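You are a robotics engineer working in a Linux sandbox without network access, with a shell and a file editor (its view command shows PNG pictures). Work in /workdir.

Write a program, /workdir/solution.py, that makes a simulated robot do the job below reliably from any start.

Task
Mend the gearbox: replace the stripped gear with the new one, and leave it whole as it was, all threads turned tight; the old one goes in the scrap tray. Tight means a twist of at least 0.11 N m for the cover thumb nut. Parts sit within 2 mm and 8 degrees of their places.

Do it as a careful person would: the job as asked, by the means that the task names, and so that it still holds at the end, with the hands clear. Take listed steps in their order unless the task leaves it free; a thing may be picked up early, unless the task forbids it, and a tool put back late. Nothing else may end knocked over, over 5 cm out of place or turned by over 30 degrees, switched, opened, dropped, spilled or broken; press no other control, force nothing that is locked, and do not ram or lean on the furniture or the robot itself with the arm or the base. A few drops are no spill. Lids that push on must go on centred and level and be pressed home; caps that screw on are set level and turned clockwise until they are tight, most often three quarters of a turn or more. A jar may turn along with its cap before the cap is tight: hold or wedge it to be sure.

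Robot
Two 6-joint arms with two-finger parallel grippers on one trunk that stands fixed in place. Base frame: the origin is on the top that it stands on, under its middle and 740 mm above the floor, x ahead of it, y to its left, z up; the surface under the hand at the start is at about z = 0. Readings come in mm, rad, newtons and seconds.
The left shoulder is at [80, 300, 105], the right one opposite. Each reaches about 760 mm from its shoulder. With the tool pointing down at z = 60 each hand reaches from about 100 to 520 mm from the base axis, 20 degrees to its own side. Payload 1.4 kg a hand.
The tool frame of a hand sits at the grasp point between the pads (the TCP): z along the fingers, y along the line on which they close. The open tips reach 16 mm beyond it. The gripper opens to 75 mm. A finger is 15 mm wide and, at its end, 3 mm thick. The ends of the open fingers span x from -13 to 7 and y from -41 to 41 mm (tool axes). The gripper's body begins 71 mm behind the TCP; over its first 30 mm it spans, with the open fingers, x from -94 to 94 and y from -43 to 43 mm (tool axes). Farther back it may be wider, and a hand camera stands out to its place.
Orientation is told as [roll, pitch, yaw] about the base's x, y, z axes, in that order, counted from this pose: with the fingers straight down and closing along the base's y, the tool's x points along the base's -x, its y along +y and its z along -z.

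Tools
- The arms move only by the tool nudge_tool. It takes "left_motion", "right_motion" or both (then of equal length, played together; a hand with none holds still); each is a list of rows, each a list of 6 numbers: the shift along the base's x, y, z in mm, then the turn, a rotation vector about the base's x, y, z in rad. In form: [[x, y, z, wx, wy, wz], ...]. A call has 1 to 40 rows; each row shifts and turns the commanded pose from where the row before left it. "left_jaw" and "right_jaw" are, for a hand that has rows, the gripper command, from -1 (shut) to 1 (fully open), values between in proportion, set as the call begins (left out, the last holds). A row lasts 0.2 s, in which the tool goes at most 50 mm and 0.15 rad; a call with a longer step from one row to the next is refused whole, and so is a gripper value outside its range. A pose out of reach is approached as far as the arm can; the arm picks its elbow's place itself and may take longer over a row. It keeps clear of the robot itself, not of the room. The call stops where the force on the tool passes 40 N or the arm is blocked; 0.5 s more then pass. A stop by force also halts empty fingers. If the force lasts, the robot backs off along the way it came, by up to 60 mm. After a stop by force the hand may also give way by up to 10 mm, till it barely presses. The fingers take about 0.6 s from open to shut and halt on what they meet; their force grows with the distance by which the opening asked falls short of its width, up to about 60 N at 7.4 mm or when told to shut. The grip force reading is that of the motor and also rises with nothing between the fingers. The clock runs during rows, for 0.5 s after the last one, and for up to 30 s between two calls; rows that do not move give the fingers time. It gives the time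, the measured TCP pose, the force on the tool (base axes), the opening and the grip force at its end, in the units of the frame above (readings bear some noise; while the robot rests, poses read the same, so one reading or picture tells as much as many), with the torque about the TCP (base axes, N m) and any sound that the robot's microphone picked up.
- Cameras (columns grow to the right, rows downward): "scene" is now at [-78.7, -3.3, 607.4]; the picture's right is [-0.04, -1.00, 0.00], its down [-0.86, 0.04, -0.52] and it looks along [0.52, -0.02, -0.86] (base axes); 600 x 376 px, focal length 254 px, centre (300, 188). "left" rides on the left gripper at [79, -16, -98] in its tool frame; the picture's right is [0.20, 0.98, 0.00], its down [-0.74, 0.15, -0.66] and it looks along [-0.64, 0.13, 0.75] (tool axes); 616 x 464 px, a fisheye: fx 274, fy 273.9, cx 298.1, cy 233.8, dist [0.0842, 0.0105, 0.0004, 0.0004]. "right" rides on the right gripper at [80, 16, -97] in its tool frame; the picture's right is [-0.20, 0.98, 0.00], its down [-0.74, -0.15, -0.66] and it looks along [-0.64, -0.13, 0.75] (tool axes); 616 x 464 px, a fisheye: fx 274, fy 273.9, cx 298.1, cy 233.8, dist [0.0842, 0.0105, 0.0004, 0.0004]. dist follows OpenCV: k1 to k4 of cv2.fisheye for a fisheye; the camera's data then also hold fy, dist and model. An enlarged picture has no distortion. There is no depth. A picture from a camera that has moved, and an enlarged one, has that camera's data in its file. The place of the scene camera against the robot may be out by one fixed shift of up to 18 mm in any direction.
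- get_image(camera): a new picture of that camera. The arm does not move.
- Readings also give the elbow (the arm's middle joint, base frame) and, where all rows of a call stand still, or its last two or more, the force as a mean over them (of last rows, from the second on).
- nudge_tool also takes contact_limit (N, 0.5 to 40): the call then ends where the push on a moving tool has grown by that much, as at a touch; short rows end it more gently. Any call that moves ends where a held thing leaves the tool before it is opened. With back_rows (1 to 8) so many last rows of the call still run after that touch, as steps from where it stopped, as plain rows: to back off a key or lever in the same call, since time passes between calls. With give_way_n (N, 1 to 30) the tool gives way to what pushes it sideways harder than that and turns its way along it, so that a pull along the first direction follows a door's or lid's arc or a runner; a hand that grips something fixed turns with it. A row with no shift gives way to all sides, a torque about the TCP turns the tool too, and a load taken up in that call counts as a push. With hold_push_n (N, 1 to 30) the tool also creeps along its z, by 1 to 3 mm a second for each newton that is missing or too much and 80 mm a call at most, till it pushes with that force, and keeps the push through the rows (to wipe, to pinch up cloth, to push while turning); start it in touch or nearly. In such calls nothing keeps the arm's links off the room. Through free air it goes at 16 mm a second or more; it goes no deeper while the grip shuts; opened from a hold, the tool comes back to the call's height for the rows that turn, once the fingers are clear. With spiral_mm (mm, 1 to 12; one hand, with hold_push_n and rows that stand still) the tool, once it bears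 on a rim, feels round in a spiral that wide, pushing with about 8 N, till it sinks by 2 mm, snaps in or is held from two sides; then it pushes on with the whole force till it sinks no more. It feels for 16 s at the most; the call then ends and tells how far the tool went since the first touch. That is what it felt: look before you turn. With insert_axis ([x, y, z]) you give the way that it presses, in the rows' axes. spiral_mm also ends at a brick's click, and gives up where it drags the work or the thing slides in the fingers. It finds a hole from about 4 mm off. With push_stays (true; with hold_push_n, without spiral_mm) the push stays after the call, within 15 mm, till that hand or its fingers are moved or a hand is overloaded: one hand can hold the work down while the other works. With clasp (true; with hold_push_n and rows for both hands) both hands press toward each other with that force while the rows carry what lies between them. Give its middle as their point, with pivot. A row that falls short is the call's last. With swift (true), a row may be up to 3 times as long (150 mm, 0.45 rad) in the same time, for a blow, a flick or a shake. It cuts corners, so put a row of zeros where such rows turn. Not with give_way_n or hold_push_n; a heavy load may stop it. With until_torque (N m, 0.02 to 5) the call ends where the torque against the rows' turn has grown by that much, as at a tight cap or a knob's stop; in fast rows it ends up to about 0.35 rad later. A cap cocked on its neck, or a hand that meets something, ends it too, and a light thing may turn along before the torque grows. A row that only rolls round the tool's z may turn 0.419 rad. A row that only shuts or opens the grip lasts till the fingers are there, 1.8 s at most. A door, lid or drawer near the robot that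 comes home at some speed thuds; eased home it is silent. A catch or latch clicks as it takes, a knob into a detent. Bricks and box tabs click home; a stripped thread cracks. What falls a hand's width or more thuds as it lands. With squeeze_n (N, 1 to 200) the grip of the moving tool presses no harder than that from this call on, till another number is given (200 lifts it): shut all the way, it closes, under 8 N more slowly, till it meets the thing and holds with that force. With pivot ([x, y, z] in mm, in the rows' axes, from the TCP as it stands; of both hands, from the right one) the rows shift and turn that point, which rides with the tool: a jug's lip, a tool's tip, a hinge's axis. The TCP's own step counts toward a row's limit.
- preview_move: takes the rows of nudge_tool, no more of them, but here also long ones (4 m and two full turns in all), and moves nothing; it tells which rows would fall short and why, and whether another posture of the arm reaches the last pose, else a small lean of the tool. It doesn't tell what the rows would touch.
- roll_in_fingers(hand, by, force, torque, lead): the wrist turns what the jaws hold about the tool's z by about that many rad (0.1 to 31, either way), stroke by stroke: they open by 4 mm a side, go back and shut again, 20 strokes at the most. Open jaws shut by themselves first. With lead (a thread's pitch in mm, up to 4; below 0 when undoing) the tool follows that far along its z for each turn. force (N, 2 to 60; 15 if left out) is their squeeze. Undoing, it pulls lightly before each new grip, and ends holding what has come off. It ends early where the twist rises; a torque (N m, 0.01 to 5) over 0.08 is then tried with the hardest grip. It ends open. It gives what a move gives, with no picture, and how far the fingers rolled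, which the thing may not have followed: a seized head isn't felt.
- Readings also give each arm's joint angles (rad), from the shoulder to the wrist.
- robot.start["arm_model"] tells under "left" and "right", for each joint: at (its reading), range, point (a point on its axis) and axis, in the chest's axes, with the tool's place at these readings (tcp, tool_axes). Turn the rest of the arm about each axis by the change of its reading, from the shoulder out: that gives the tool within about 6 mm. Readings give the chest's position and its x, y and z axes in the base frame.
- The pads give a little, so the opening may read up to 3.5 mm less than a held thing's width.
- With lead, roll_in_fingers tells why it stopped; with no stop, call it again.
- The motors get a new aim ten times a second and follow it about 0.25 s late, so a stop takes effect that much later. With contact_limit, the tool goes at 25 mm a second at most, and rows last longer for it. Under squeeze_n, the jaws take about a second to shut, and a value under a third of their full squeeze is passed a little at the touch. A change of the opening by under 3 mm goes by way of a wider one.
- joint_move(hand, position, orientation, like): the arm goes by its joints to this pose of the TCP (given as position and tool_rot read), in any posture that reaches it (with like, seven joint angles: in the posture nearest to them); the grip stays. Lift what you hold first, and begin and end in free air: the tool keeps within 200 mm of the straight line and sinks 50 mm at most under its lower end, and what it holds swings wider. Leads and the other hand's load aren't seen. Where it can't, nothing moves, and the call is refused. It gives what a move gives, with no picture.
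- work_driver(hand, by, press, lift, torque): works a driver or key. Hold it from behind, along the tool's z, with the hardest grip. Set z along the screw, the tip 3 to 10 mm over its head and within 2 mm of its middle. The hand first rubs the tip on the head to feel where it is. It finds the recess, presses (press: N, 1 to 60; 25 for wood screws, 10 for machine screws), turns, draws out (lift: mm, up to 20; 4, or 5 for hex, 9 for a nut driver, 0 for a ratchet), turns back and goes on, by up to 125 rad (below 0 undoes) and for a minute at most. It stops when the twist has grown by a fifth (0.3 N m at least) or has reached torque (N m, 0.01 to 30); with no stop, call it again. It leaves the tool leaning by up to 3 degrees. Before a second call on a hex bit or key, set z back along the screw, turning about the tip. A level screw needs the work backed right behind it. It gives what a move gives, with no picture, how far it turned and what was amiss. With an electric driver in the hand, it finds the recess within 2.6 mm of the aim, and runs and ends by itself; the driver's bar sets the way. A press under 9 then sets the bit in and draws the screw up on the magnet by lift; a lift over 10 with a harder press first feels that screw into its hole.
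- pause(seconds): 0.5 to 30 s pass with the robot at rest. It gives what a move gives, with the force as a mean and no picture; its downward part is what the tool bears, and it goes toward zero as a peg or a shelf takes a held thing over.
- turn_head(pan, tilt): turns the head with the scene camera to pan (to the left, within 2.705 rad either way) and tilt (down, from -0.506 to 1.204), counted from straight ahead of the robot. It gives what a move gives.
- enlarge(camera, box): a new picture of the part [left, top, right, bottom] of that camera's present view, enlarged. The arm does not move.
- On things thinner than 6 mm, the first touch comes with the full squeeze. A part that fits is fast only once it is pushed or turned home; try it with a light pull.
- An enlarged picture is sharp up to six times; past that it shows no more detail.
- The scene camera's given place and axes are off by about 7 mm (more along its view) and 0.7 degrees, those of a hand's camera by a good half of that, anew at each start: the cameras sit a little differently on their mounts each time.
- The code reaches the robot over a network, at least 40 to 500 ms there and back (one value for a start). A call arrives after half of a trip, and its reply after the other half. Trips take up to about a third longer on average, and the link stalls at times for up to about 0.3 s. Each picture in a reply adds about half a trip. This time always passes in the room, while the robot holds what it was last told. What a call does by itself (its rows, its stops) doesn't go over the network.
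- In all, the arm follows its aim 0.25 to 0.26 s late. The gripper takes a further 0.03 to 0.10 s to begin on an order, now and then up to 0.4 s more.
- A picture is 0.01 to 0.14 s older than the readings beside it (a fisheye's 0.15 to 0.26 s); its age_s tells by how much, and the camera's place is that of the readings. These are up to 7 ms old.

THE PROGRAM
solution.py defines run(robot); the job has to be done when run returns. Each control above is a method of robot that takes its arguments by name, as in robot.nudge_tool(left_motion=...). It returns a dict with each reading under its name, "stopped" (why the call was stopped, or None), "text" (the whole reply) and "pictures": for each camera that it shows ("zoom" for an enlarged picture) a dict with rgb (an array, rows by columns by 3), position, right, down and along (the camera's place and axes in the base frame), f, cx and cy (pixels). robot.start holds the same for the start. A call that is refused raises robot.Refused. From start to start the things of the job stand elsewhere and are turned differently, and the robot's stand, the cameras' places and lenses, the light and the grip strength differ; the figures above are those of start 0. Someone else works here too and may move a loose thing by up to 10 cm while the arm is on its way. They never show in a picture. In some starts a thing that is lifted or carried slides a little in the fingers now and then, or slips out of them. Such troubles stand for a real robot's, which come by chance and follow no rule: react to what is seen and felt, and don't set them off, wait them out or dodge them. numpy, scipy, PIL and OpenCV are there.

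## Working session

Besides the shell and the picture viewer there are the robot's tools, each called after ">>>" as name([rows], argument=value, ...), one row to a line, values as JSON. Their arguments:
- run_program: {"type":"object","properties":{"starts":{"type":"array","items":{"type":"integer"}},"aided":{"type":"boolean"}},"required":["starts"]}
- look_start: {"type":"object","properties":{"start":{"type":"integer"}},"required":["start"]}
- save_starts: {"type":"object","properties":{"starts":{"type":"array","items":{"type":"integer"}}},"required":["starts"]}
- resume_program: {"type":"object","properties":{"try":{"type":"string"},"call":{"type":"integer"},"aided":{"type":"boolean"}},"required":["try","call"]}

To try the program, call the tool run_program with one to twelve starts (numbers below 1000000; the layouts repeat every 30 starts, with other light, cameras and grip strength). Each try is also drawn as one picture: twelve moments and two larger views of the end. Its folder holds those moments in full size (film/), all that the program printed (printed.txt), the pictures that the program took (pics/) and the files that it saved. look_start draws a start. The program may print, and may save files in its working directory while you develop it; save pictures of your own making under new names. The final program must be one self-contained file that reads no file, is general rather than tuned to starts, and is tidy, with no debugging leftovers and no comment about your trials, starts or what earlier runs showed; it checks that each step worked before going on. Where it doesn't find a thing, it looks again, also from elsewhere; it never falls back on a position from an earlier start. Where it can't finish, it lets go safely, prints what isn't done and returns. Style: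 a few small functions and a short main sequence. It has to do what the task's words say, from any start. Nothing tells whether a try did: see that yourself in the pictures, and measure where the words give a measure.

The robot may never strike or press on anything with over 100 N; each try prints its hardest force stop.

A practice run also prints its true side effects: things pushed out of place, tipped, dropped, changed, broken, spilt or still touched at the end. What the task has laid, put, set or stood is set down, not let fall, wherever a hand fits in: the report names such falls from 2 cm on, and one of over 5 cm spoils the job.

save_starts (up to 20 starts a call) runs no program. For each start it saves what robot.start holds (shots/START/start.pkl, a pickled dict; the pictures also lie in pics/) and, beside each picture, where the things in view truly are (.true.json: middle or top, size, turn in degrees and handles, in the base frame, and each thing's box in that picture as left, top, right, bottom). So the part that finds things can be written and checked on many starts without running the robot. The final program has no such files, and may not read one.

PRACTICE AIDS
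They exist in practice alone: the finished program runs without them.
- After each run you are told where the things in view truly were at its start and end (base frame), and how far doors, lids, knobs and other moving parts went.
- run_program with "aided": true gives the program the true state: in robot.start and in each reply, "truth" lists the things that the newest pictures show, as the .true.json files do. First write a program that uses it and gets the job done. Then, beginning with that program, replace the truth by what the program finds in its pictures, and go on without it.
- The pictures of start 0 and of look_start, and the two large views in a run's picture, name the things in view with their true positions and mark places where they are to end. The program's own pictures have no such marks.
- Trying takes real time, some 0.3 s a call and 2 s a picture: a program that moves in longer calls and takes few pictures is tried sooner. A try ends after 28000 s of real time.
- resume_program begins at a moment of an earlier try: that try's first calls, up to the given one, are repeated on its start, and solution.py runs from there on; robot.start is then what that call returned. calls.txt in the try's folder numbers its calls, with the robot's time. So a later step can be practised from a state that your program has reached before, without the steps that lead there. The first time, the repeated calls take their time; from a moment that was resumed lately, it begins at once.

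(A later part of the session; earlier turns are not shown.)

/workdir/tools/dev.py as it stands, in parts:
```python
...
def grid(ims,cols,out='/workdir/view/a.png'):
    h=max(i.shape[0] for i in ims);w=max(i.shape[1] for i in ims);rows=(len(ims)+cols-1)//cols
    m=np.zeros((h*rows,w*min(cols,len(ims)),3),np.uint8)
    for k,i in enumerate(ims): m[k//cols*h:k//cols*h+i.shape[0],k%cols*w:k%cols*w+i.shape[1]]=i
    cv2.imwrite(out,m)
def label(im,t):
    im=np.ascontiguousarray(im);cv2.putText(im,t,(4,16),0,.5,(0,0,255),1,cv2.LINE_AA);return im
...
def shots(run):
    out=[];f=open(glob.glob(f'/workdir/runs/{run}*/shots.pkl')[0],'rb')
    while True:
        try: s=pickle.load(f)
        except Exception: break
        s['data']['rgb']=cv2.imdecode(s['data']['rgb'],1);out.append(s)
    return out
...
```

View /workdir/view/a.png

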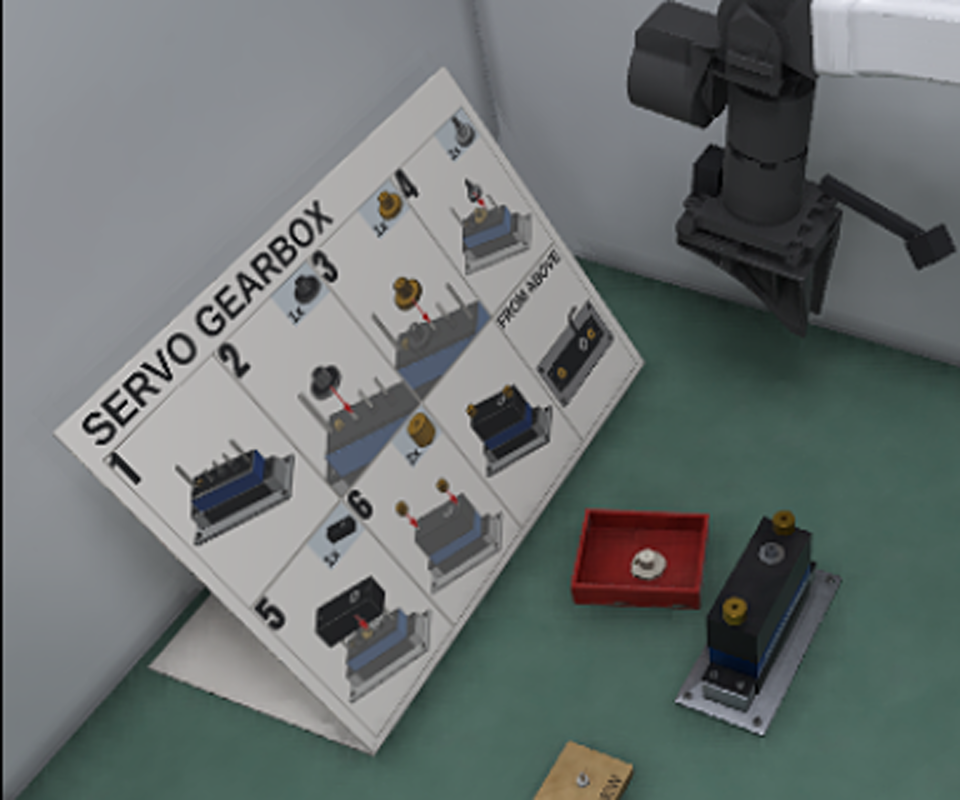

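>>> run_program(starts=[97,98,99,100,101,102,103,104,105,106,107,108])

```text
start 97: the program ran to its end; ended at 1046 s after 514 calls; force stops 0; side effects: none; picture: runs/044_start97/film.png
truly, at the start (base frame, mm): new gear middle [459.0, 27.0, 7.0], turned -96.0 degrees; steel output gear middle [337.0, -228.0, 73.0], turned -90.0 degrees; gear cover middle [337.0, -208.0, 64.0], turned -90.0 degrees; cover thumb nut middle [337.0, -166.0, 87.0], turned -90.0 degrees; cover thumb nut middle [337.0, -250.0, 87.0], turned -90.0 degrees; scrap tray top [381.0, -353.0, 4.0], turned 18.0 degrees; white signal plug middle [415.0, 279.0, 5.0], turned -90.0 degrees; red signal plug middle [415.0, 325.0, 5.0], turned -90.0 degrees; white signal plug middle [415.0, 235.0, 5.0], turned -90.0 degrees; scrap tray middle [381.0, -353.0, 11.0], turned 18.0 degrees; white signal lead middle [314.0, 257.0, 2.0]; yellow signal plug middle [415.0, 189.0, 5.0], turned -90.0 degrees; yellow signal plug middle [415.0, 145.0, 5.0], turned -90.0 degrees; yellow signal lead middle [314.0, 167.0, 2.0]; servo leaflet middle [606.0, -213.0, 133.0], turned -89.0 degrees; wiring chart middle [646.0, 392.0, 133.0], turned -90.0 degrees
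truly, at the end (base frame, mm): new gear middle [337.0, -209.0, 62.0], turned -79.0 degrees; steel output gear middle [337.0, -228.0, 73.0], turned -90.0 degrees; gear cover middle [337.0, -208.0, 64.0], turned -90.0 degrees; cover thumb nut middle [337.0, -166.0, 87.0], turned -104.0 degrees; cover thumb nut middle [337.0, -250.0, 87.0], turned -96.0 degrees; stripped gear middle [379.0, -354.0, 11.0], turned -90.0 degrees; scrap tray top [381.0, -353.0, 4.0], turned 18.0 degrees; scrap tray middle [381.0, -353.0, 11.0], turned 18.0 degrees; white signal lead middle [314.0, 257.0, 2.0]; red signal plug middle [415.0, 325.0, 5.0], turned -90.0 degrees; white signal plug middle [415.0, 279.0, 5.0], turned -90.0 degrees; servo leaflet middle [606.0, -213.0, 133.0], turned -89.0 degrees; white signal plug middle [415.0, 235.0, 5.0], turned -90.0 degrees; yellow signal lead middle [314.0, 167.0, 2.0]; yellow signal plug middle [415.0, 189.0, 5.0], turned -90.0 degrees; spare gear block middle [397.0, -48.0, 12.0], turned -90.0 degrees
The gearbox is mended.

start 98: the program ran to its end; ended at 1069 s after 592 calls; force stops 0; side effects: none; picture: runs/044_start98/film.png
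truly, at the start (base frame, mm): new gear middle [407.0, -91.0, 7.0], turned -95.0 degrees; steel output gear middle [337.0, -128.0, 73.0], turned -90.0 degrees; gear cover middle [337.0, -108.0, 64.0], turned -90.0 degrees; cover thumb nut middle [337.0, -66.0, 87.0], turned -90.0 degrees; cover thumb nut middle [337.0, -150.0, 87.0], turned -90.0 degrees; scrap tray top [318.0, -356.0, 4.0], turned -100.0 degrees; yellow signal plug middle [415.0, 289.0, 5.0], turned -90.0 degrees; white signal plug middle [415.0, 335.0, 5.0], turned -90.0 degrees; yellow signal plug middle [415.0, 245.0, 5.0], turned -90.0 degrees; white signal plug middle [415.0, 379.0, 5.0], turned -90.0 degrees; yellow signal lead middle [314.0, 267.0, 2.0]; scrap tray middle [318.0, -356.0, 11.0], turned -100.0 degrees; white signal lead middle [314.0, 357.0, 2.0]; red signal plug middle [415.0, 425.0, 5.0], turned -90.0 degrees; spare gear block middle [397.0, 52.0, 12.0], turned -90.0 degrees; wiring chart middle [646.0, 492.0, 133.0], turned -90.0 degrees
truly, at the end (base frame, mm): new gear middle [337.0, -109.0, 62.0], turned 64.0 degrees; steel output gear middle [337.0, -128.0, 73.0], turned -91.0 degrees; gear cover middle [337.0, -108.0, 64.0], turned -90.0 degrees; cover thumb nut middle [337.0, -66.0, 87.0], turned 58.0 degrees; cover thumb nut middle [337.0, -150.0, 87.0], turned 144.0 degrees; stripped gear middle [319.0, -360.0, 11.0], turned -180.0 degrees; scrap tray top [318.0, -356.0, 4.0], turned -100.0 degrees; white signal lead middle [314.0, 357.0, 2.0]; scrap tray middle [318.0, -356.0, 11.0], turned -100.0 degrees; yellow signal lead middle [314.0, 267.0, 2.0]; white signal plug middle [415.0, 335.0, 5.0], turned -90.0 degrees; white signal plug middle [415.0,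 379.0, 5.0], turned -90.0 degrees; yellow signal plug middle [415.0, 289.0, 5.0], turned -90.0 degrees; red signal plug middle [415.0, 425.0, 5.0], turned -90.0 degrees; yellow signal plug middle [415.0, 245.0, 5.0], turned -90.0 degrees; servo leaflet middle [637.0, -60.0, 133.0], turned -93.0 degrees
The gearbox is mended.

start 99: the program ran to its end; ended at 1372 s after 679 calls; force stops 0; side effects: none; picture: runs/044_start99/film.png
truly, at the start (base frame, mm): new gear middle [162.0, -86.0, 7.0], turned -60.0 degrees; gear cover middle [237.0, -208.0, 64.0], turned -90.0 degrees; cover thumb nut middle [237.0, -166.0, 87.0], turned -90.0 degrees; cover thumb nut middle [237.0, -250.0, 87.0], turned -90.0 degrees; scrap tray top [230.0, -376.0, 4.0], turned -71.0 degrees; servo leaflet middle [512.0, -271.0, 133.0], turned -97.0 degrees; white signal plug middle [315.0, 279.0, 5.0], turned -90.0 degrees; red signal plug middle [315.0, 325.0, 5.0], turned -90.0 degrees; white signal plug middle [315.0, 235.0, 5.0], turned -90.0 degrees; yellow signal plug middle [315.0, 189.0, 5.0], turned -90.0 degrees; wiring chart middle [546.0, 392.0, 133.0], turned -90.0 degrees; yellow signal plug middle [315.0, 145.0, 5.0], turned -90.0 degrees; scrap tray middle [230.0, -376.0, 11.0], turned -71.0 degrees; white signal lead middle [214.0, 257.0, 2.0]; yellow signal lead middle [214.0, 167.0, 2.0]; spare gear block middle [297.0, -48.0, 12.0], turned -90.0 degrees
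truly, at the end (base frame, mm): steel output gear middle [237.0, -228.0, 73.0], turned -90.0 degrees; gear cover middle [237.0, -208.0, 64.0], turned -90.0 degrees; cover thumb nut middle [237.0, -166.0, 87.0], turned -108.0 degrees; cover thumb nut middle [237.0, -250.0, 87.0], turned -120.0 degrees; stripped gear middle [230.0, -373.0, 11.0], turned -90.0 degrees; scrap tray top [230.0, -376.0, 4.0], turned -71.0 degrees; servo leaflet middle [512.0, -271.0, 133.0], turned -97.0 degrees; red signal plug middle [315.0, 325.0, 5.0], turned -90.0 degrees; white signal plug middle [315.0, 279.0, 5.0], turned -90.0 degrees; white signal lead middle [214.0, 257.0, 2.0]; white signal plug middle [315.0, 235.0, 5.0], turned -90.0 degrees; scrap tray middle [230.0, -376.0, 11.0], turned -71.0 degrees; yellow signal plug middle [315.0, 189.0, 5.0], turned -90.0 degrees; yellow signal lead middle [214.0, 167.0, 2.0]; yellow signal plug middle [315.0, 145.0, 5.0], turned -90.0 degrees; wiring chart middle [546.0, 392.0, 133.0], turned -90.0 degrees
The gearbox is mended.

start 100: the program ran to its end; ended at 1108 s after 569 calls; force stops 0; side effects: none; picture: runs/044_start100/film.png
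truly, at the start (base frame, mm): new gear middle [341.0, 54.0, 7.0], turned -107.0 degrees; steel output gear middle [337.0, -128.0, 73.0], turned -90.0 degrees; gear cover middle [337.0, -108.0, 64.0], turned -90.0 degrees; cover thumb nut middle [337.0, -66.0, 87.0], turned -90.0 degrees; cover thumb nut middle [337.0, -150.0, 87.0], turned -90.0 degrees; scrap tray top [370.0, -242.0, 4.0], turned -65.0 degrees; yellow signal plug middle [415.0, 289.0, 5.0], turned -90.0 degrees; white signal plug middle [415.0, 335.0, 5.0], turned -90.0 degrees; yellow signal plug middle [415.0, 245.0, 5.0], turned -90.0 degrees; scrap tray middle [370.0, -242.0, 11.0], turned -65.0 degrees; white signal plug middle [415.0, 379.0, 5.0], turned -90.0 degrees; yellow signal lead middle [314.0, 267.0, 2.0]; white signal lead middle [314.0, 357.0, 2.0]; red signal plug middle [415.0, 425.0, 5.0], turned -90.0 degrees; spare gear block middle [397.0, 52.0, 12.0], turned -90.0 degrees; wiring chart middle [646.0, 492.0, 133.0], turned -90.0 degrees
truly, at the end (base frame, mm): new gear middle [337.0, -109.0, 62.0], turned 59.0 degrees; steel output gear middle [337.0, -128.0, 73.0], turned -113.0 degrees; gear cover middle [337.0, -108.0, 64.0], turned -90.0 degrees; cover thumb nut middle [337.0, -66.0, 87.0], turned -133.0 degrees; cover thumb nut middle [337.0, -150.0, 87.0], turned -119.0 degrees; stripped gear middle [373.0, -242.0, 11.0], turned -133.0 degrees; scrap tray top [370.0, -242.0, 4.0], turned -65.0 degrees; white signal lead middle [314.0, 357.0, 2.0]; scrap tray middle [370.0, -242.0, 11.0], turned -65.0 degrees; yellow signal lead middle [314.0, 267.0, 2.0]; white signal plug middle [415.0, 335.0, 5.0], turned -90.0 degrees; white signal plug middle [415.0,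 379.0, 5.0], turned -90.0 degrees; yellow signal plug middle [415.0, 289.0, 5.0], turned -90.0 degrees; red signal plug middle [415.0, 425.0, 5.0], turned -90.0 degrees; yellow signal plug middle [415.0, 245.0, 5.0], turned -90.0 degrees; spare gear block middle [397.0, 52.0, 12.0], turned -90.0 degrees
The gearbox is mended.

start 101: the program ran to its end; ended at 1021 s after 561 calls; force stops 0; side effects: none; picture: runs/044_start101/film.png
truly, at the start (base frame, mm): new gear middle [301.0, -70.0, 7.0], turned -50.0 degrees; steel output gear middle [337.0, -178.0, 73.0], turned -90.0 degrees; gear cover middle [337.0, -158.0, 64.0], turned -90.0 degrees; cover thumb nut middle [337.0, -116.0, 87.0], turned -90.0 degrees; cover thumb nut middle [337.0, -200.0, 87.0], turned -90.0 degrees; scrap tray top [356.0, -319.0, 4.0], turned -112.0 degrees; white signal plug middle [415.0, 285.0, 5.0], turned -90.0 degrees; white signal plug middle [415.0, 329.0, 5.0], turned -90.0 degrees; scrap tray middle [356.0, -319.0, 11.0], turned -112.0 degrees; yellow signal plug middle [415.0, 239.0, 5.0], turned -90.0 degrees; red signal plug middle [415.0, 375.0, 5.0], turned -90.0 degrees; white signal lead middle [314.0, 307.0, 2.0]; yellow signal plug middle [415.0, 195.0, 5.0], turned -90.0 degrees; yellow signal lead middle [314.0, 217.0, 2.0]; wiring chart middle [646.0, 442.0, 133.0], turned -90.0 degrees; spare gear block middle [397.0, 2.0, 12.0], turned -90.0 degrees
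truly, at the end (base frame, mm): steel output gear middle [337.0, -178.0, 73.0], turned -91.0 degrees; gear cover middle [337.0, -158.0, 64.0], turned -90.0 degrees; cover thumb nut middle [337.0, -116.0, 87.0], turned 152.0 degrees; cover thumb nut middle [337.0, -200.0, 87.0], turned -117.0 degrees; stripped gear middle [357.0, -321.0, 11.0], turned -90.0 degrees; scrap tray top [356.0, -319.0, 4.0], turned -112.0 degrees; scrap tray middle [356.0, -319.0, 11.0], turned -112.0 degrees; white signal lead middle [314.0, 307.0, 2.0]; red signal plug middle [415.0, 375.0, 5.0], turned -90.0 degrees; white signal plug middle [415.0, 329.0, 5.0], turned -90.0 degrees; yellow signal lead middle [314.0, 217.0, 2.0]; white signal plug middle [415.0, 285.0, 5.0], turned -90.0 degrees; yellow signal plug middle [415.0, 239.0, 5.0], turned -90.0 degrees; yellow signal plug middle [415.0, 195.0, 5.0], turned -90.0 degrees; spare gear block middle [397.0, 2.0, 12.0], turned -90.0 degrees; servo leaflet middle [633.0, -33.0, 133.0], turned -94.0 degrees
The gearbox is mended.

start 102: the program ran to its end; ended at 980 s after 506 calls; force stops 0; side effects: none; picture: runs/044_start102/film.png
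truly, at the start (base frame, mm): new gear middle [421.0, -33.0, 7.0], turned -109.0 degrees; steel output gear middle [337.0, -128.0, 73.0], turned -90.0 degrees; gear cover middle [337.0, -108.0, 64.0], turned -90.0 degrees; cover thumb nut middle [337.0, -66.0, 87.0], turned -90.0 degrees; cover thumb nut middle [337.0, -150.0, 87.0], turned -90.0 degrees; scrap tray top [352.0, -259.0, 4.0], turned -113.0 degrees; yellow signal plug middle [415.0, 289.0, 5.0], turned -90.0 degrees; white signal plug middle [415.0, 335.0, 5.0], turned -90.0 degrees; yellow signal plug middle [415.0, 245.0, 5.0], turned -90.0 degrees; scrap tray middle [352.0, -259.0, 11.0], turned -113.0 degrees; white signal plug middle [415.0, 379.0, 5.0], turned -90.0 degrees; yellow signal lead middle [314.0, 267.0, 2.0]; white signal lead middle [314.0, 357.0, 2.0]; red signal plug middle [415.0, 425.0, 5.0], turned -90.0 degrees; servo leaflet middle [615.0, -188.0, 133.0], turned -83.0 degrees; spare gear block middle [397.0, 52.0, 12.0], turned -90.0 degrees
truly, at the end (base frame, mm): new gear middle [337.0, -109.0, 62.0], turned 132.0 degrees; steel output gear middle [337.0, -128.0, 73.0], turned -114.0 degrees; gear cover middle [337.0, -108.0, 64.0], turned -90.0 degrees; cover thumb nut middle [337.0, -66.0, 87.0], turned -115.0 degrees; cover thumb nut middle [337.0, -150.0, 87.0], turned -121.0 degrees; stripped gear middle [350.0, -260.0, 11.0], turned -88.0 degrees; scrap tray top [352.0, -259.0, 4.0], turned -113.0 degrees; scrap tray middle [352.0, -259.0, 11.0], turned -113.0 degrees; white signal lead middle [314.0, 357.0, 2.0]; yellow signal lead middle [314.0, 267.0, 2.0]; white signal plug middle [415.0, 335.0, 5.0], turned -90.0 degrees; white signal plug middle [415.0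, 379.0, 5.0], turned -90.0 degrees; yellow signal plug middle [415.0, 289.0, 5.0], turned -90.0 degrees; red signal plug middle [415.0, 425.0, 5.0], turned -90.0 degrees; yellow signal plug middle [415.0, 245.0, 5.0], turned -90.0 degrees; servo leaflet middle [615.0, -188.0, 133.0], turned -83.0 degrees
The gearbox is mended.

start 103: the program ran to its end; ended at 1057 s after 525 calls; force stops 0; side effects: none; picture: runs/044_start103/film.png
truly, at the start (base frame, mm): new gear middle [281.0, 47.0, 7.0], turned 160.0 degrees; steel output gear middle [337.0, -128.0, 73.0], turned -90.0 degrees; gear cover middle [337.0, -108.0, 64.0], turned -90.0 degrees; cover thumb nut middle [337.0, -66.0, 87.0], turned -90.0 degrees; cover thumb nut middle [337.0, -150.0, 87.0], turned -90.0 degrees; scrap tray top [335.0, -295.0, 4.0], turned -75.0 degrees; yellow signal plug middle [415.0, 289.0, 5.0], turned -90.0 degrees; white signal plug middle [415.0, 335.0, 5.0], turned -90.0 degrees; yellow signal plug middle [415.0, 245.0, 5.0], turned -90.0 degrees; scrap tray middle [335.0, -295.0, 11.0], turned -75.0 degrees; white signal plug middle [415.0, 379.0, 5.0], turned -90.0 degrees; yellow signal lead middle [314.0, 267.0, 2.0]; white signal lead middle [314.0, 357.0, 2.0]; red signal plug middle [415.0, 425.0, 5.0], turned -90.0 degrees; spare gear block middle [397.0, 52.0, 12.0], turned -90.0 degrees; wiring chart middle [646.0, 492.0, 133.0], turned -90.0 degrees
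truly, at the end (base frame, mm): new gear middle [337.0, -109.0, 62.0], turned -65.0 degrees; steel output gear middle [337.0, -128.0, 73.0], turned -89.0 degrees; gear cover middle [337.0, -108.0, 64.0], turned -90.0 degrees; cover thumb nut middle [337.0, -66.0, 87.0], turned 132.0 degrees; cover thumb nut middle [337.0, -150.0, 87.0], turned -121.0 degrees; stripped gear middle [339.0, -292.0, 11.0], turned -90.0 degrees; scrap tray top [335.0, -295.0, 4.0], turned -75.0 degrees; scrap tray middle [335.0, -295.0, 11.0], turned -75.0 degrees; white signal lead middle [314.0, 357.0, 2.0]; yellow signal lead middle [314.0, 267.0, 2.0]; white signal plug middle [415.0, 335.0, 5.0], turned -90.0 degrees; white signal plug middle [415.0, 379.0, 5.0], turned -90.0 degrees; yellow signal plug middle [415.0, 289.0, 5.0], turned -90.0 degrees; red signal plug middle [415.0, 425.0, 5.0], turned -90.0 degrees; yellow signal plug middle [415.0, 245.0, 5.0], turned -90.0 degrees; spare gear block middle [397.0, 52.0, 12.0], turned -90.0 degrees
The gearbox is mended.

start 104: the program ran to its end; ended at 936 s after 495 calls; force stops 0; side effects: none; picture: runs/044_start104/film.png
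truly, at the start (base frame, mm): new gear middle [380.0, -103.0, 7.0], turned 93.0 degrees; steel output gear middle [337.0, -228.0, 73.0], turned -90.0 degrees; gear cover middle [337.0, -208.0, 64.0], turned -90.0 degrees; cover thumb nut middle [337.0, -166.0, 87.0], turned -90.0 degrees; cover thumb nut middle [337.0, -250.0, 87.0], turned -90.0 degrees; scrap tray top [228.0, -199.0, 4.0], turned -171.0 degrees; white signal plug middle [415.0, 279.0, 5.0], turned -90.0 degrees; red signal plug middle [415.0, 325.0, 5.0], turned -90.0 degrees; white signal plug middle [415.0, 235.0, 5.0], turned -90.0 degrees; white signal lead middle [314.0, 257.0, 2.0]; yellow signal plug middle [415.0, 189.0, 5.0], turned -90.0 degrees; yellow signal plug middle [415.0, 145.0, 5.0], turned -90.0 degrees; servo leaflet middle [569.0, -214.0, 133.0], turned -86.0 degrees; yellow signal lead middle [314.0, 167.0, 2.0]; scrap tray middle [228.0, -199.0, 11.0], turned -171.0 degrees; wiring chart middle [646.0, 392.0, 133.0], turned -90.0 degrees
truly, at the end (base frame, mm): steel output gear middle [337.0, -228.0, 73.0], turned -118.0 degrees; gear cover middle [337.0, -208.0, 64.0], turned -90.0 degrees; cover thumb nut middle [337.0, -166.0, 87.0], turned -118.0 degrees; cover thumb nut middle [337.0, -250.0, 87.0], turned -109.0 degrees; stripped gear middle [228.0, -196.0, 11.0], turned -90.0 degrees; scrap tray top [228.0, -199.0, 4.0], turned -171.0 degrees; white signal lead middle [314.0, 257.0, 2.0]; servo leaflet middle [569.0, -214.0, 133.0], turned -86.0 degrees; red signal plug middle [415.0, 325.0, 5.0], turned -90.0 degrees; white signal plug middle [415.0, 279.0, 5.0], turned -90.0 degrees; scrap tray middle [228.0, -199.0, 11.0], turned -171.0 degrees; white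 signal plug middle [415.0, 235.0, 5.0], turned -90.0 degrees; yellow signal lead middle [314.0, 167.0, 2.0]; yellow signal plug middle [415.0, 189.0, 5.0], turned -90.0 degrees; spare gear block middle [397.0, -48.0, 12.0], turned -90.0 degrees; yellow signal plug middle [415.0, 145.0, 5.0], turned -90.0 degrees
The gearbox is mended.

start 105: the program ran to its end; ended at 1074 s after 557 calls; force stops 0; side effects: none; picture: runs/044_start105/film.png
truly, at the start (base frame, mm): new gear middle [422.0, -97.0, 7.0], turned -27.0 degrees; steel output gear middle [337.0, -128.0, 73.0], turned -90.0 degrees; gear cover middle [337.0, -108.0, 64.0], turned -90.0 degrees; cover thumb nut middle [337.0, -66.0, 87.0], turned -90.0 degrees; cover thumb nut middle [337.0, -150.0, 87.0], turned -90.0 degrees; scrap tray top [183.0, -113.0, 4.0], turned -58.0 degrees; yellow signal plug middle [415.0, 289.0, 5.0], turned -90.0 degrees; white signal plug middle [415.0, 335.0, 5.0], turned -90.0 degrees; yellow signal plug middle [415.0, 245.0, 5.0], turned -90.0 degrees; white signal plug middle [415.0, 379.0, 5.0], turned -90.0 degrees; yellow signal lead middle [314.0, 267.0, 2.0]; white signal lead middle [314.0, 357.0, 2.0]; red signal plug middle [415.0, 425.0, 5.0], turned -90.0 degrees; servo leaflet middle [611.0, -192.0, 133.0], turned -86.0 degrees; spare gear block middle [397.0, 52.0, 12.0], turned -90.0 degrees; scrap tray middle [183.0, -113.0, 11.0], turned -58.0 degrees
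truly, at the end (base frame, mm): new gear middle [337.0, -109.0, 62.0], turned -43.0 degrees; steel output gear middle [337.0, -128.0, 73.0], turned -91.0 degrees; gear cover middle [337.0, -108.0, 64.0], turned -90.0 degrees; cover thumb nut middle [337.0, -66.0, 87.0], turned -156.0 degrees; cover thumb nut middle [337.0, -150.0, 87.0], turned -128.0 degrees; stripped gear middle [184.0, -111.0, 11.0], turned -90.0 degrees; scrap tray top [183.0, -113.0, 4.0], turned -58.0 degrees; white signal lead middle [314.0, 357.0, 2.0]; yellow signal lead middle [314.0, 267.0, 2.0]; white signal plug middle [415.0, 335.0, 5.0], turned -90.0 degrees; white signal plug middle [415.0, 379.0, 5.0], turned -90.0 degrees; yellow signal plug middle [415.0, 289.0, 5.0], turned -90.0 degrees; red signal plug middle [415.0, 425.0, 5.0], turned -90.0 degrees; servo leaflet middle [611.0, -192.0, 133.0], turned -86.0 degrees; yellow signal plug middle [415.0, 245.0, 5.0], turned -90.0 degrees; scrap tray middle [183.0, -113.0, 11.0], turned -58.0 degrees
The gearbox is mended.

start 106: the program ran to its end; ended at 928 s after 483 calls; force stops 0; side effects: none; picture: runs/044_start106/film.png
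truly, at the start (base frame, mm): new gear middle [262.0, -71.0, 10.0], turned -34.0 degrees; gear cover middle [237.0, -158.0, 64.0], turned -90.0 degrees; cover thumb nut middle [237.0, -116.0, 87.0], turned -90.0 degrees; cover thumb nut middle [237.0, -200.0, 87.0], turned -90.0 degrees; scrap tray top [361.0, -123.0, 4.0], turned 50.0 degrees; white signal plug middle [315.0, 285.0, 5.0], turned -90.0 degrees; white signal plug middle [315.0, 329.0, 5.0], turned -90.0 degrees; yellow signal plug middle [315.0, 239.0, 5.0], turned -90.0 degrees; red signal plug middle [315.0, 375.0, 5.0], turned -90.0 degrees; yellow signal plug middle [315.0, 195.0, 5.0], turned -90.0 degrees; servo leaflet middle [536.0, -164.0, 133.0], turned -90.0 degrees; wiring chart middle [546.0, 442.0, 133.0], turned -90.0 degrees; scrap tray middle [361.0, -123.0, 11.0], turned 50.0 degrees; white signal lead middle [214.0, 307.0, 2.0]; yellow signal lead middle [214.0, 217.0, 2.0]; spare gear block middle [297.0, 2.0, 12.0], turned -90.0 degrees
truly, at the end (base frame, mm): steel output gear middle [237.0, -178.0, 73.0], turned -91.0 degrees; gear cover middle [237.0, -158.0, 64.0], turned -90.0 degrees; cover thumb nut middle [237.0, -116.0, 87.0], turned -125.0 degrees; cover thumb nut middle [237.0, -200.0, 87.0], turned -126.0 degrees; stripped gear middle [363.0, -119.0, 11.0], turned -90.0 degrees; scrap tray top [361.0, -123.0, 4.0], turned 49.0 degrees; red signal plug middle [315.0, 375.0, 5.0], turned -90.0 degrees; white signal plug middle [315.0, 329.0, 5.0], turned -90.0 degrees; white signal plug middle [315.0, 285.0, 5.0], turned -90.0 degrees; white signal lead middle [214.0, 307.0, 2.0]; yellow signal plug middle [315.0, 239.0, 5.0], turned -90.0 degrees; servo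 leaflet middle [536.0, -164.0, 133.0], turned -90.0 degrees; yellow signal lead middle [214.0, 217.0, 2.0]; yellow signal plug middle [315.0, 195.0, 5.0], turned -90.0 degrees; scrap tray middle [361.0, -123.0, 11.0], turned 49.0 degrees; wiring chart middle [546.0, 442.0, 133.0], turned -90.0 degrees
The gearbox is mended.

start 107: the program ran to its end; ended at 1167 s after 560 calls; force stops 0; side effects: none; picture: runs/044_start107/film.png
truly, at the start (base frame, mm): new gear middle [339.0, -215.0, 7.0], turned 174.0 degrees; steel output gear middle [337.0, -128.0, 73.0], turned -90.0 degrees; gear cover middle [337.0, -108.0, 64.0], turned -90.0 degrees; cover thumb nut middle [337.0, -66.0, 87.0], turned -90.0 degrees; cover thumb nut middle [337.0, -150.0, 87.0], turned -90.0 degrees; scrap tray top [447.0, -146.0, 4.0], turned -25.0 degrees; yellow signal plug middle [415.0, 289.0, 5.0], turned -90.0 degrees; white signal plug middle [415.0, 335.0, 5.0], turned -90.0 degrees; yellow signal plug middle [415.0, 245.0, 5.0], turned -90.0 degrees; white signal plug middle [415.0, 379.0, 5.0], turned -90.0 degrees; yellow signal lead middle [314.0, 267.0, 2.0]; white signal lead middle [314.0, 357.0, 2.0]; red signal plug middle [415.0, 425.0, 5.0], turned -90.0 degrees; scrap tray middle [447.0, -146.0, 11.0], turned -25.0 degrees; spare gear block middle [397.0, 52.0, 12.0], turned -90.0 degrees; wiring chart middle [646.0, 492.0, 133.0], turned -90.0 degrees
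truly, at the end (base frame, mm): steel output gear middle [337.0, -128.0, 73.0], turned -91.0 degrees; gear cover middle [337.0, -108.0, 64.0], turned -90.0 degrees; cover thumb nut middle [337.0, -66.0, 87.0], turned -118.0 degrees; cover thumb nut middle [337.0, -150.0, 87.0], turned -114.0 degrees; stripped gear middle [449.0, -143.0, 11.0], turned -90.0 degrees; scrap tray top [447.0, -146.0, 4.0], turned -25.0 degrees; white signal lead middle [314.0, 357.0, 2.0]; yellow signal lead middle [314.0, 267.0, 2.0]; white signal plug middle [415.0, 335.0, 5.0], turned -90.0 degrees; white signal plug middle [415.0, 379.0, 5.0], turned -90.0 degrees; yellow signal plug middle [415.0, 289.0, 5.0], turned -90.0 degrees; red signal plug middle [415.0, 425.0, 5.0], turned -90.0 degrees; scrap tray middle [447.0, -146.0, 11.0], turned -25.0 degrees; yellow signal plug middle [415.0, 245.0, 5.0], turned -90.0 degrees; spare gear block middle [397.0, 52.0, 12.0], turned -90.0 degrees; servo leaflet middle [630.0, -28.0, 133.0], turned -92.0 degrees
The gearbox is mended.

start 108: the program ran to its end; ended at 1007 s after 453 calls; force stops 0; side effects: none; picture: runs/044_start108/film.png
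truly, at the start (base frame, mm): new gear middle [393.0, -83.0, 7.0], turned 12.0 degrees; steel output gear middle [337.0, -178.0, 73.0], turned -90.0 degrees; gear cover middle [337.0, -158.0, 64.0], turned -90.0 degrees; cover thumb nut middle [337.0, -116.0, 87.0], turned -90.0 degrees; cover thumb nut middle [337.0, -200.0, 87.0], turned -90.0 degrees; scrap tray top [433.0, -209.0, 4.0], turned -95.0 degrees; white signal plug middle [415.0, 285.0, 5.0], turned -90.0 degrees; white signal plug middle [415.0, 329.0, 5.0], turned -90.0 degrees; yellow signal plug middle [415.0, 239.0, 5.0], turned -90.0 degrees; red signal plug middle [415.0, 375.0, 5.0], turned -90.0 degrees; white signal lead middle [314.0, 307.0, 2.0]; scrap tray middle [433.0, -209.0, 11.0], turned -95.0 degrees; yellow signal plug middle [415.0, 195.0, 5.0], turned -90.0 degrees; yellow signal lead middle [314.0, 217.0, 2.0]; wiring chart middle [646.0, 442.0, 133.0], turned -90.0 degrees; servo leaflet middle [614.0, -85.0, 133.0], turned -96.0 degrees
truly, at the end (base frame, mm): new gear middle [337.0, -159.0, 62.0], turned -4.0 degrees; steel output gear middle [337.0, -178.0, 73.0], turned -90.0 degrees; gear cover middle [337.0, -158.0, 64.0], turned -90.0 degrees; cover thumb nut middle [337.0, -116.0, 87.0], turned -123.0 degrees; cover thumb nut middle [337.0, -200.0, 87.0], turned -128.0 degrees; stripped gear middle [434.0, -206.0, 11.0], turned -90.0 degrees; scrap tray top [433.0, -209.0, 4.0], turned -95.0 degrees; scrap tray middle [433.0, -209.0, 11.0], turned -95.0 degrees; white signal lead middle [314.0, 307.0, 2.0]; red signal plug middle [415.0, 375.0, 5.0], turned -90.0 degrees; white signal plug middle [415.0, 329.0, 5.0], turned -90.0 degrees; yellow signal lead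 middle [314.0, 217.0, 2.0]; white signal plug middle [415.0, 285.0, 5.0], turned -90.0 degrees; yellow signal plug middle [415.0, 239.0, 5.0], turned -90.0 degrees; yellow signal plug middle [415.0, 195.0, 5.0], turned -90.0 degrees; servo leaflet middle [614.0, -85.0, 133.0], turned -96.0 degrees
The gearbox is mended.
```

```bash
cd /workdir; cmp solution.py runs/044_start97/solution.py && echo "solution.py is the one tried"; cat runs/044_start*/printed.txt | sort | uniq -c
cat > /tmp/n.py <<'E'
import sys;sys.path.insert(0,'/workdir/tools')
from dev import *
for run in sys.argv[1:]:
    S=shots(run);last=None;print(run)
    for s in S:
        N=[t for t in s['truth'] or [] if t['name']=='cover thumb nut' and 'centre' in t]
        if last is None: print(N[0])
        r=[(tuple(int(v) for v in np.array(t['centre'])-s['G']),[t[k] for k in t if 'yaw' in k or 'turn' in k]) for t in N]
        if r!=last: print(' ',s['call'],r)
        last=r
E
python3 /tmp/n.py 043_start92 | cut -c1-220; grep -n "twist\|turned\|CHECKPOINT\|grip\|pull" runs/043_start92/notes.txt | tail -52 | cut -c1-170
```

```text
solution.py is the one tried
     12 The gearbox is mended.
043_start92
{'name': 'cover thumb nut', 'centre': [337.0, -66.0, 87.0], 'size': [16.0, 16.0, 14.0], 'yaw': -90.0, 'tilt': 0, 'foot_top_z': [80.0, 94.0]}
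  4 [((0, 42, 87), [-90.0]), ((0, -42, 87), [-90.0])]
  35 [((0, 42, 87), [-90.0]), ((0, -42, 89), [149.0])]
  46 [((0, 42, 87), [-90.0]), ((0, -42, 90), [30.0])]
  60 [((0, 42, 87), [-90.0]), ((0, -42, 91), [-91.0])]
  74 [((0, 42, 87), [-90.0]), ((-82, 38, 7), [-93.0])]
  90 [((0, 42, 89), [151.0]), ((-82, 38, 7), [-93.0])]
  101 [((0, 42, 90), [26.0]), ((-82, 38, 7), [-93.0])]
  111 [((0, 42, 91), [-94.0]), ((-82, 38, 7), [-93.0])]
  130 [((78, -17, 7), [-103.0]), ((-82, 38, 7), [-93.0])]
  319 [((78, -17, 7), [-103.0]), ((0, -42, 106), [-55.0])]
  322 [((78, -17, 7), [-103.0]), ((0, -43, 105), [-55.0])]
  325 [((78, -17, 7), [-103.0]), ((0, -43, 97), [-55.0])]
  329 [((78, -17, 7), [-103.0]), ((0, -42, 96), [-55.0])]
  333 [((78, -17, 7), [-103.0]), ((-1, -43, 96), [-55.0])]
  337 [((78, -17, 7), [-103.0]), ((-2, -44, 96), [-55.0])]
  339 [((78, -17, 7), [-103.0]), ((-2, -44, 94), [-55.0])]
  345 [((78, -17, 7), [-103.0]), ((0, -42, 91), [105.0])]
  359 [((78, -17, 7), [-103.0]), ((0, -42, 90), [-135.0])]
  369 [((78, -17, 7), [-103.0]), ((0, -42, 89), [-13.0])]
  378 [((78, -17, 7), [-103.0]), ((0, -42, 88), [110.0])]
  396 [((78, -17, 7), [-103.0]), ((0, -42, 87), [-138.0])]
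  408 [((2, 41, 107), [120.0]), ((0, -42, 87), [-138.0])]
  411 [((0, 41, 103), [120.0]), ((0, -42, 87), [-138.0])]
  414 [((-1, 41, 96), [120.0]), ((0, -42, 87), [-138.0])]
  418 [((0, 41, 95), [120.0]), ((0, -42, 87), [-138.0])]
  422 [((0, 42, 96), [120.0]), ((0, -42, 87), [-138.0])]
  424 [((0, 42, 92), [120.0]), ((0, -42, 87), [-138.0])]
  430 [((0, 42, 91), [-81.0]), ((0, -42, 87), [-138.0])]
  445 [((0, 42, 90), [38.0]), ((0, -42, 87), [-138.0])]
  452 [((0, 42, 89), [159.0]), ((0, -42, 87), [-138.0])]
  461 [((0, 42, 88), [-80.0]), ((0, -42, 87), [-138.0])]
110:[226] grip 0.0 [90.  0.] [ 0.33 76.78]
130:[267] CHECKPOINT fit output gear t 500.0 real 06:32:43
131:[267] grip 0.9 [89.66  0.  ] [ 0.24 16.75]
151:[305] CHECKPOINT fit cover t 545.3 real 06:34:07
152:[305] grip 0.0 [90.  0.] [ 0.39 74.08]
168:[341] pull [-0.93 -0.51  0.55] [ -7.4  -0.9 -11.2]
172:[353] turned t 612.9 p [  1.74 -44.82 104.96] rpy [ -0.4  -0.5 -71.7] F [ 1.   0.4 -0.3] T [ 0.04 -0.11  0.15] gap 14.0
173:[355] turned t 623.5 p [  1.57 -44.61 104.28] rpy [ -0.2  -0.8 -71.6] F [3.3 0.2 1.7] T [-0.13  0.05  0.07] gap 14.8
174:[357] turned t 634.0 p [  1.58 -45.02 103.58] rpy [  0.   -0.7 -71.6] F [4.5 1.2 1.5] T [ 0.02 -0.08 -0.01] gap 14.0
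176:[361] turned t 645.2 p [  1.27 -43.89 103.75] rpy [ -0.6  -0.5 -71.7] F [4.7 0.5 1.7] T [ 0.1  -0.1   0.08] gap 15.0
177:[364] turned t 657.2 p [  2.09 -44.8  103.88] rpy [ -0.6  -0.9 -71.3] F [4.3 2.6 1.3] T [ 0.   -0.05  0.05] gap 14.5
178:[367] turned t 668.1 p [  1.59 -44.51 103.25] rpy [ -0.7  -0.5 -71.1] F [4.  0.8 1.1] T [-0.03 -0.15  0.11] gap 14.4
180:[370] turned t 680.4 p [  1.25 -44.18 103.04] rpy [ -0.7  -0.5 -71.7] F [4.1 0.8 1.1] T [-0.05 -0.07  0.09] gap 14.8
181:[372] turned t 690.3 p [  1.17 -43.68 102.85] rpy [ -0.6  -0.7 -71.3] F [4.6 2.2 0.8] T [-0.03 -0.01  0.02] gap 13.9
182:[376] turned t 703.2 p [  1.06 -44.08 103.14] rpy [ -0.5  -0.5 -71.8] F [4.4 0.4 0.9] T [-0.06  0.07  0.1 ] gap 14.7
184:[379] turned t 715.2 p [  1.41 -44.4  103.49] rpy [ -0.6  -0.8 -71.4] F [5.  1.3 0. ] T [ 0.   -0.17  0.1 ] gap 14.1
186:[381] turned t 722.5 p [ -0.13 -41.2  104.1 ] rpy [  0.3   0.  117.7] F [-0.8 -0.5  0. ] T [-0.06 -0.11 -0.1 ] gap 14.7
187:[385] twist 5.0 0.1 1.34 14.8
188:[386] twist 10.0 0.09 1.1 14.8
189:[387] twist 15.0 0.11 1.5 14.8
190:[388] twist 20.0 0.11 1.68 14.8
191:[389] twist 25.0 0.18 2.03 14.8
192:[390] twist 30.0 0.2 2.34 14.8
193:[391] twist 35.0 0.25 2.47 14.8
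194:[392] twist 40.0 0.27 2.54 14.8
195:[394] CHECKPOINT fasten thumb nut t 740.9 real 06:37:57
196:[394] grip 0.3 [285.   0.] [ 0.31 39.87]
211:[426] pull [-0.9  -0.91  0.57] [ -8.3  -3.1 -12.3]
215:[438] turned t 811.9 p [  1.74  39.57 105.43] rpy [ -0.2  -0.4 -59.7] F [2.9 1.6 2.2] T [ 0.07 -0.12  0.11] gap 14.8
216:[441] turned t 824.6 p [  1.36  40.16 103.31] rpy [ -0.7  -0.3 -59.8] F [-0.9 -0.1 -1.2] T [ 0.09 -0.11  0.08] gap 13.9
217:[443] turned t 835.6 p [  0.55  41.77 103.57] rpy [ -0.7   0.  -59.7] F [4.2 2.1 1.1] T [0.06 0.03 0.05] gap 14.7
219:[446] turned t 847.0 p [  1.53  40.15 104.66] rpy [ -0.6  -0.4 -59.4] F [4.8 2.8 2.5] T [-0.02 -0.08  0.08] gap 14.4
220:[448] turned t 857.3 p [  1.63  39.65 103.57] rpy [ -0.3  -0.4 -59.9] F [5.  2.7 1.4] T [-0.05  0.04  0.07] gap 14.5
221:[450] turned t 868.1 p [  1.64  39.97 103.49] rpy [ -0.3  -0.7 -60.1] F [4.5 3.6 2.8] T [-0.18  0.04  0.09] gap 14.8
223:[455] turned t 880.9 p [  1.59  39.96 103.39] rpy [ -0.7  -0.4 -59.5] F [3.2 1.3 1.2] T [ 0.15 -0.13  0.06] gap 13.8
224:[457] turned t 890.8 p [  1.49  39.86 103.19] rpy [ -0.7  -0.4 -59.4] F [3.4 2.4 0.5] T [ 0.11 -0.16  0.08] gap 14.6
225:[459] turned t 902.3 p [  1.7   39.97 102.7 ] rpy [ -1.   -0.5 -59.6] F [4.6 2.5 0.9] T [ 0.1  -0.08  0.08] gap 14.0
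228:[462] turned t 914.0 p [  0.73  40.49 103.94] rpy [ -0.9  -0.3 -42.1] F [-6.2 -3.4 -0.5] T [ 0.01  0.02 -0.17] gap 14.4
229:[466] twist 5.0 0.1 1.51 14.8
230:[467] twist 10.0 0.08 1.46 14.8
231:[468] twist 15.0 0.11 1.77 14.8
232:[469] twist 20.0 0.14 1.66 14.8
233:[470] twist 25.0 0.13 1.87 14.8
234:[471] twist 30.0 0.15 2.15 14.7
235:[472] twist 35.0 0.15 1.88 14.5
236:[473] twist 40.0 0.1 1.44 13.7
237:[474] twist 45.0 0.15 1.84 13.8
238:[475] twist 50.0 0.2 2.47 13.8
239:[476] twist 55.0 0.22 2.39 13.8
240:[477] twist 60.0 0.28 2.56 13.8
241:[478] twist 65.0 0.29 2.84 13.8
242:[480] CHECKPOINT fasten thumb nut t 939.6 real 06:42:17
```

```bash
cd /workdir; ls runs/044_start98 runs/044_start98/film; ls runs/044_start98/pics | wc -l; ls runs/044_start98/pics | tail -6; tail -30 runs/044_start98/calls.txt
```

```text
runs/044_start98:
calls.txt
film
film.png
pics
printed.txt
solution.py

runs/044_start98/film:
00_0s.png
01_41s.png
02_83s.png
03_125s.png
04_185s.png
05_264s.png
06_334s.png
07_457s.png
08_630s.png
09_786s.png
10_925s.png
11_1069s.png
254
599_zoom.json
599_zoom.png
611_zoom.json
611_zoom.png
630_zoom.json
630_zoom.png
563 1017.6 s nudge_tool
564 1018.8 s nudge_tool
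565 1020.0 s nudge_tool
566 1021.2 s nudge_tool
567 1022.5 s nudge_tool
568 1023.6 s nudge_tool
569 1025.0 s nudge_tool
570 1026.2 s nudge_tool
571 1029.0 s nudge_tool
572 1029.8 s nudge_tool
573 1036.7 s nudge_tool
574 1040.7 s nudge_tool
575 1040.8 s enlarge
576 1042.1 s nudge_tool
577 1042.9 s nudge_tool
578 1046.3 s nudge_tool
579 1049.3 s nudge_tool
580 1050.1 s nudge_tool
581 1051.5 s nudge_tool
582 1052.7 s nudge_tool
583 1053.9 s nudge_tool
584 1055.1 s nudge_tool
585 1056.3 s nudge_tool
586 1057.5 s nudge_tool
587 1058.7 s nudge_tool
588 1060.3 s nudge_tool
589 1062.2 s nudge_tool
590 1067.2 s nudge_tool
591 1068.0 s nudge_tool
592 1068.9 s nudge_tool
```

```bash
cd /workdir; cat > /tmp/m.py <<'E'
import sys;sys.path.insert(0,'/workdir/tools')
from dev import *
ims=[]
for s in range(97,109):
    a=cv2.imread(sorted(glob.glob(f'/workdir/runs/044_start{s}/film/*'))[-1])
    ims.append(label(cv2.resize(a[20:380,140:560],None,fx=1.0,fy=1.0),str(s)))
grid(ims,4)
E
python3 /tmp/m.py
python3 - <<'E'
import re
for s in range(97,109):
    L=[l.split() for l in open(f'/workdir/runs/044_start{s}/calls.txt')]
    print(s,len(L),'wide pictures at calls',[int(l[0]) for l in L if l[-1]=='get_image'])
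E
```

```text
97 514 wide pictures at calls [7, 10, 13, 173, 182, 184, 188, 285]
98 592 wide pictures at calls [9, 12, 15, 185, 187, 196, 198, 201, 203, 206]
99 679 wide pictures at calls [7, 10, 13, 181, 190, 192, 196]
100 569 wide pictures at calls [9, 12, 15, 188, 197, 199, 202, 208, 285, 288, 291, 297, 303, 309]
101 561 wide pictures at calls [7, 10, 13, 166, 175, 177, 181]
102 506 wide pictures at calls [7, 10, 13, 170, 178, 180, 185]
103 525 wide pictures at calls [9, 12, 15, 175, 184, 186, 190]
104 495 wide pictures at calls [7, 10, 13, 173, 182, 184, 188]
105 557 wide pictures at calls [9, 12, 15, 173, 181, 183, 186, 188, 192, 194, 197]
106 483 wide pictures at calls [7, 10, 13, 168, 176, 178, 181]
107 560 wide pictures at calls [9, 12, 15, 173, 181, 183, 186, 210, 232, 237, 258]
108 453 wide pictures at calls [7, 10, 13, 159, 167, 169, 172]
```

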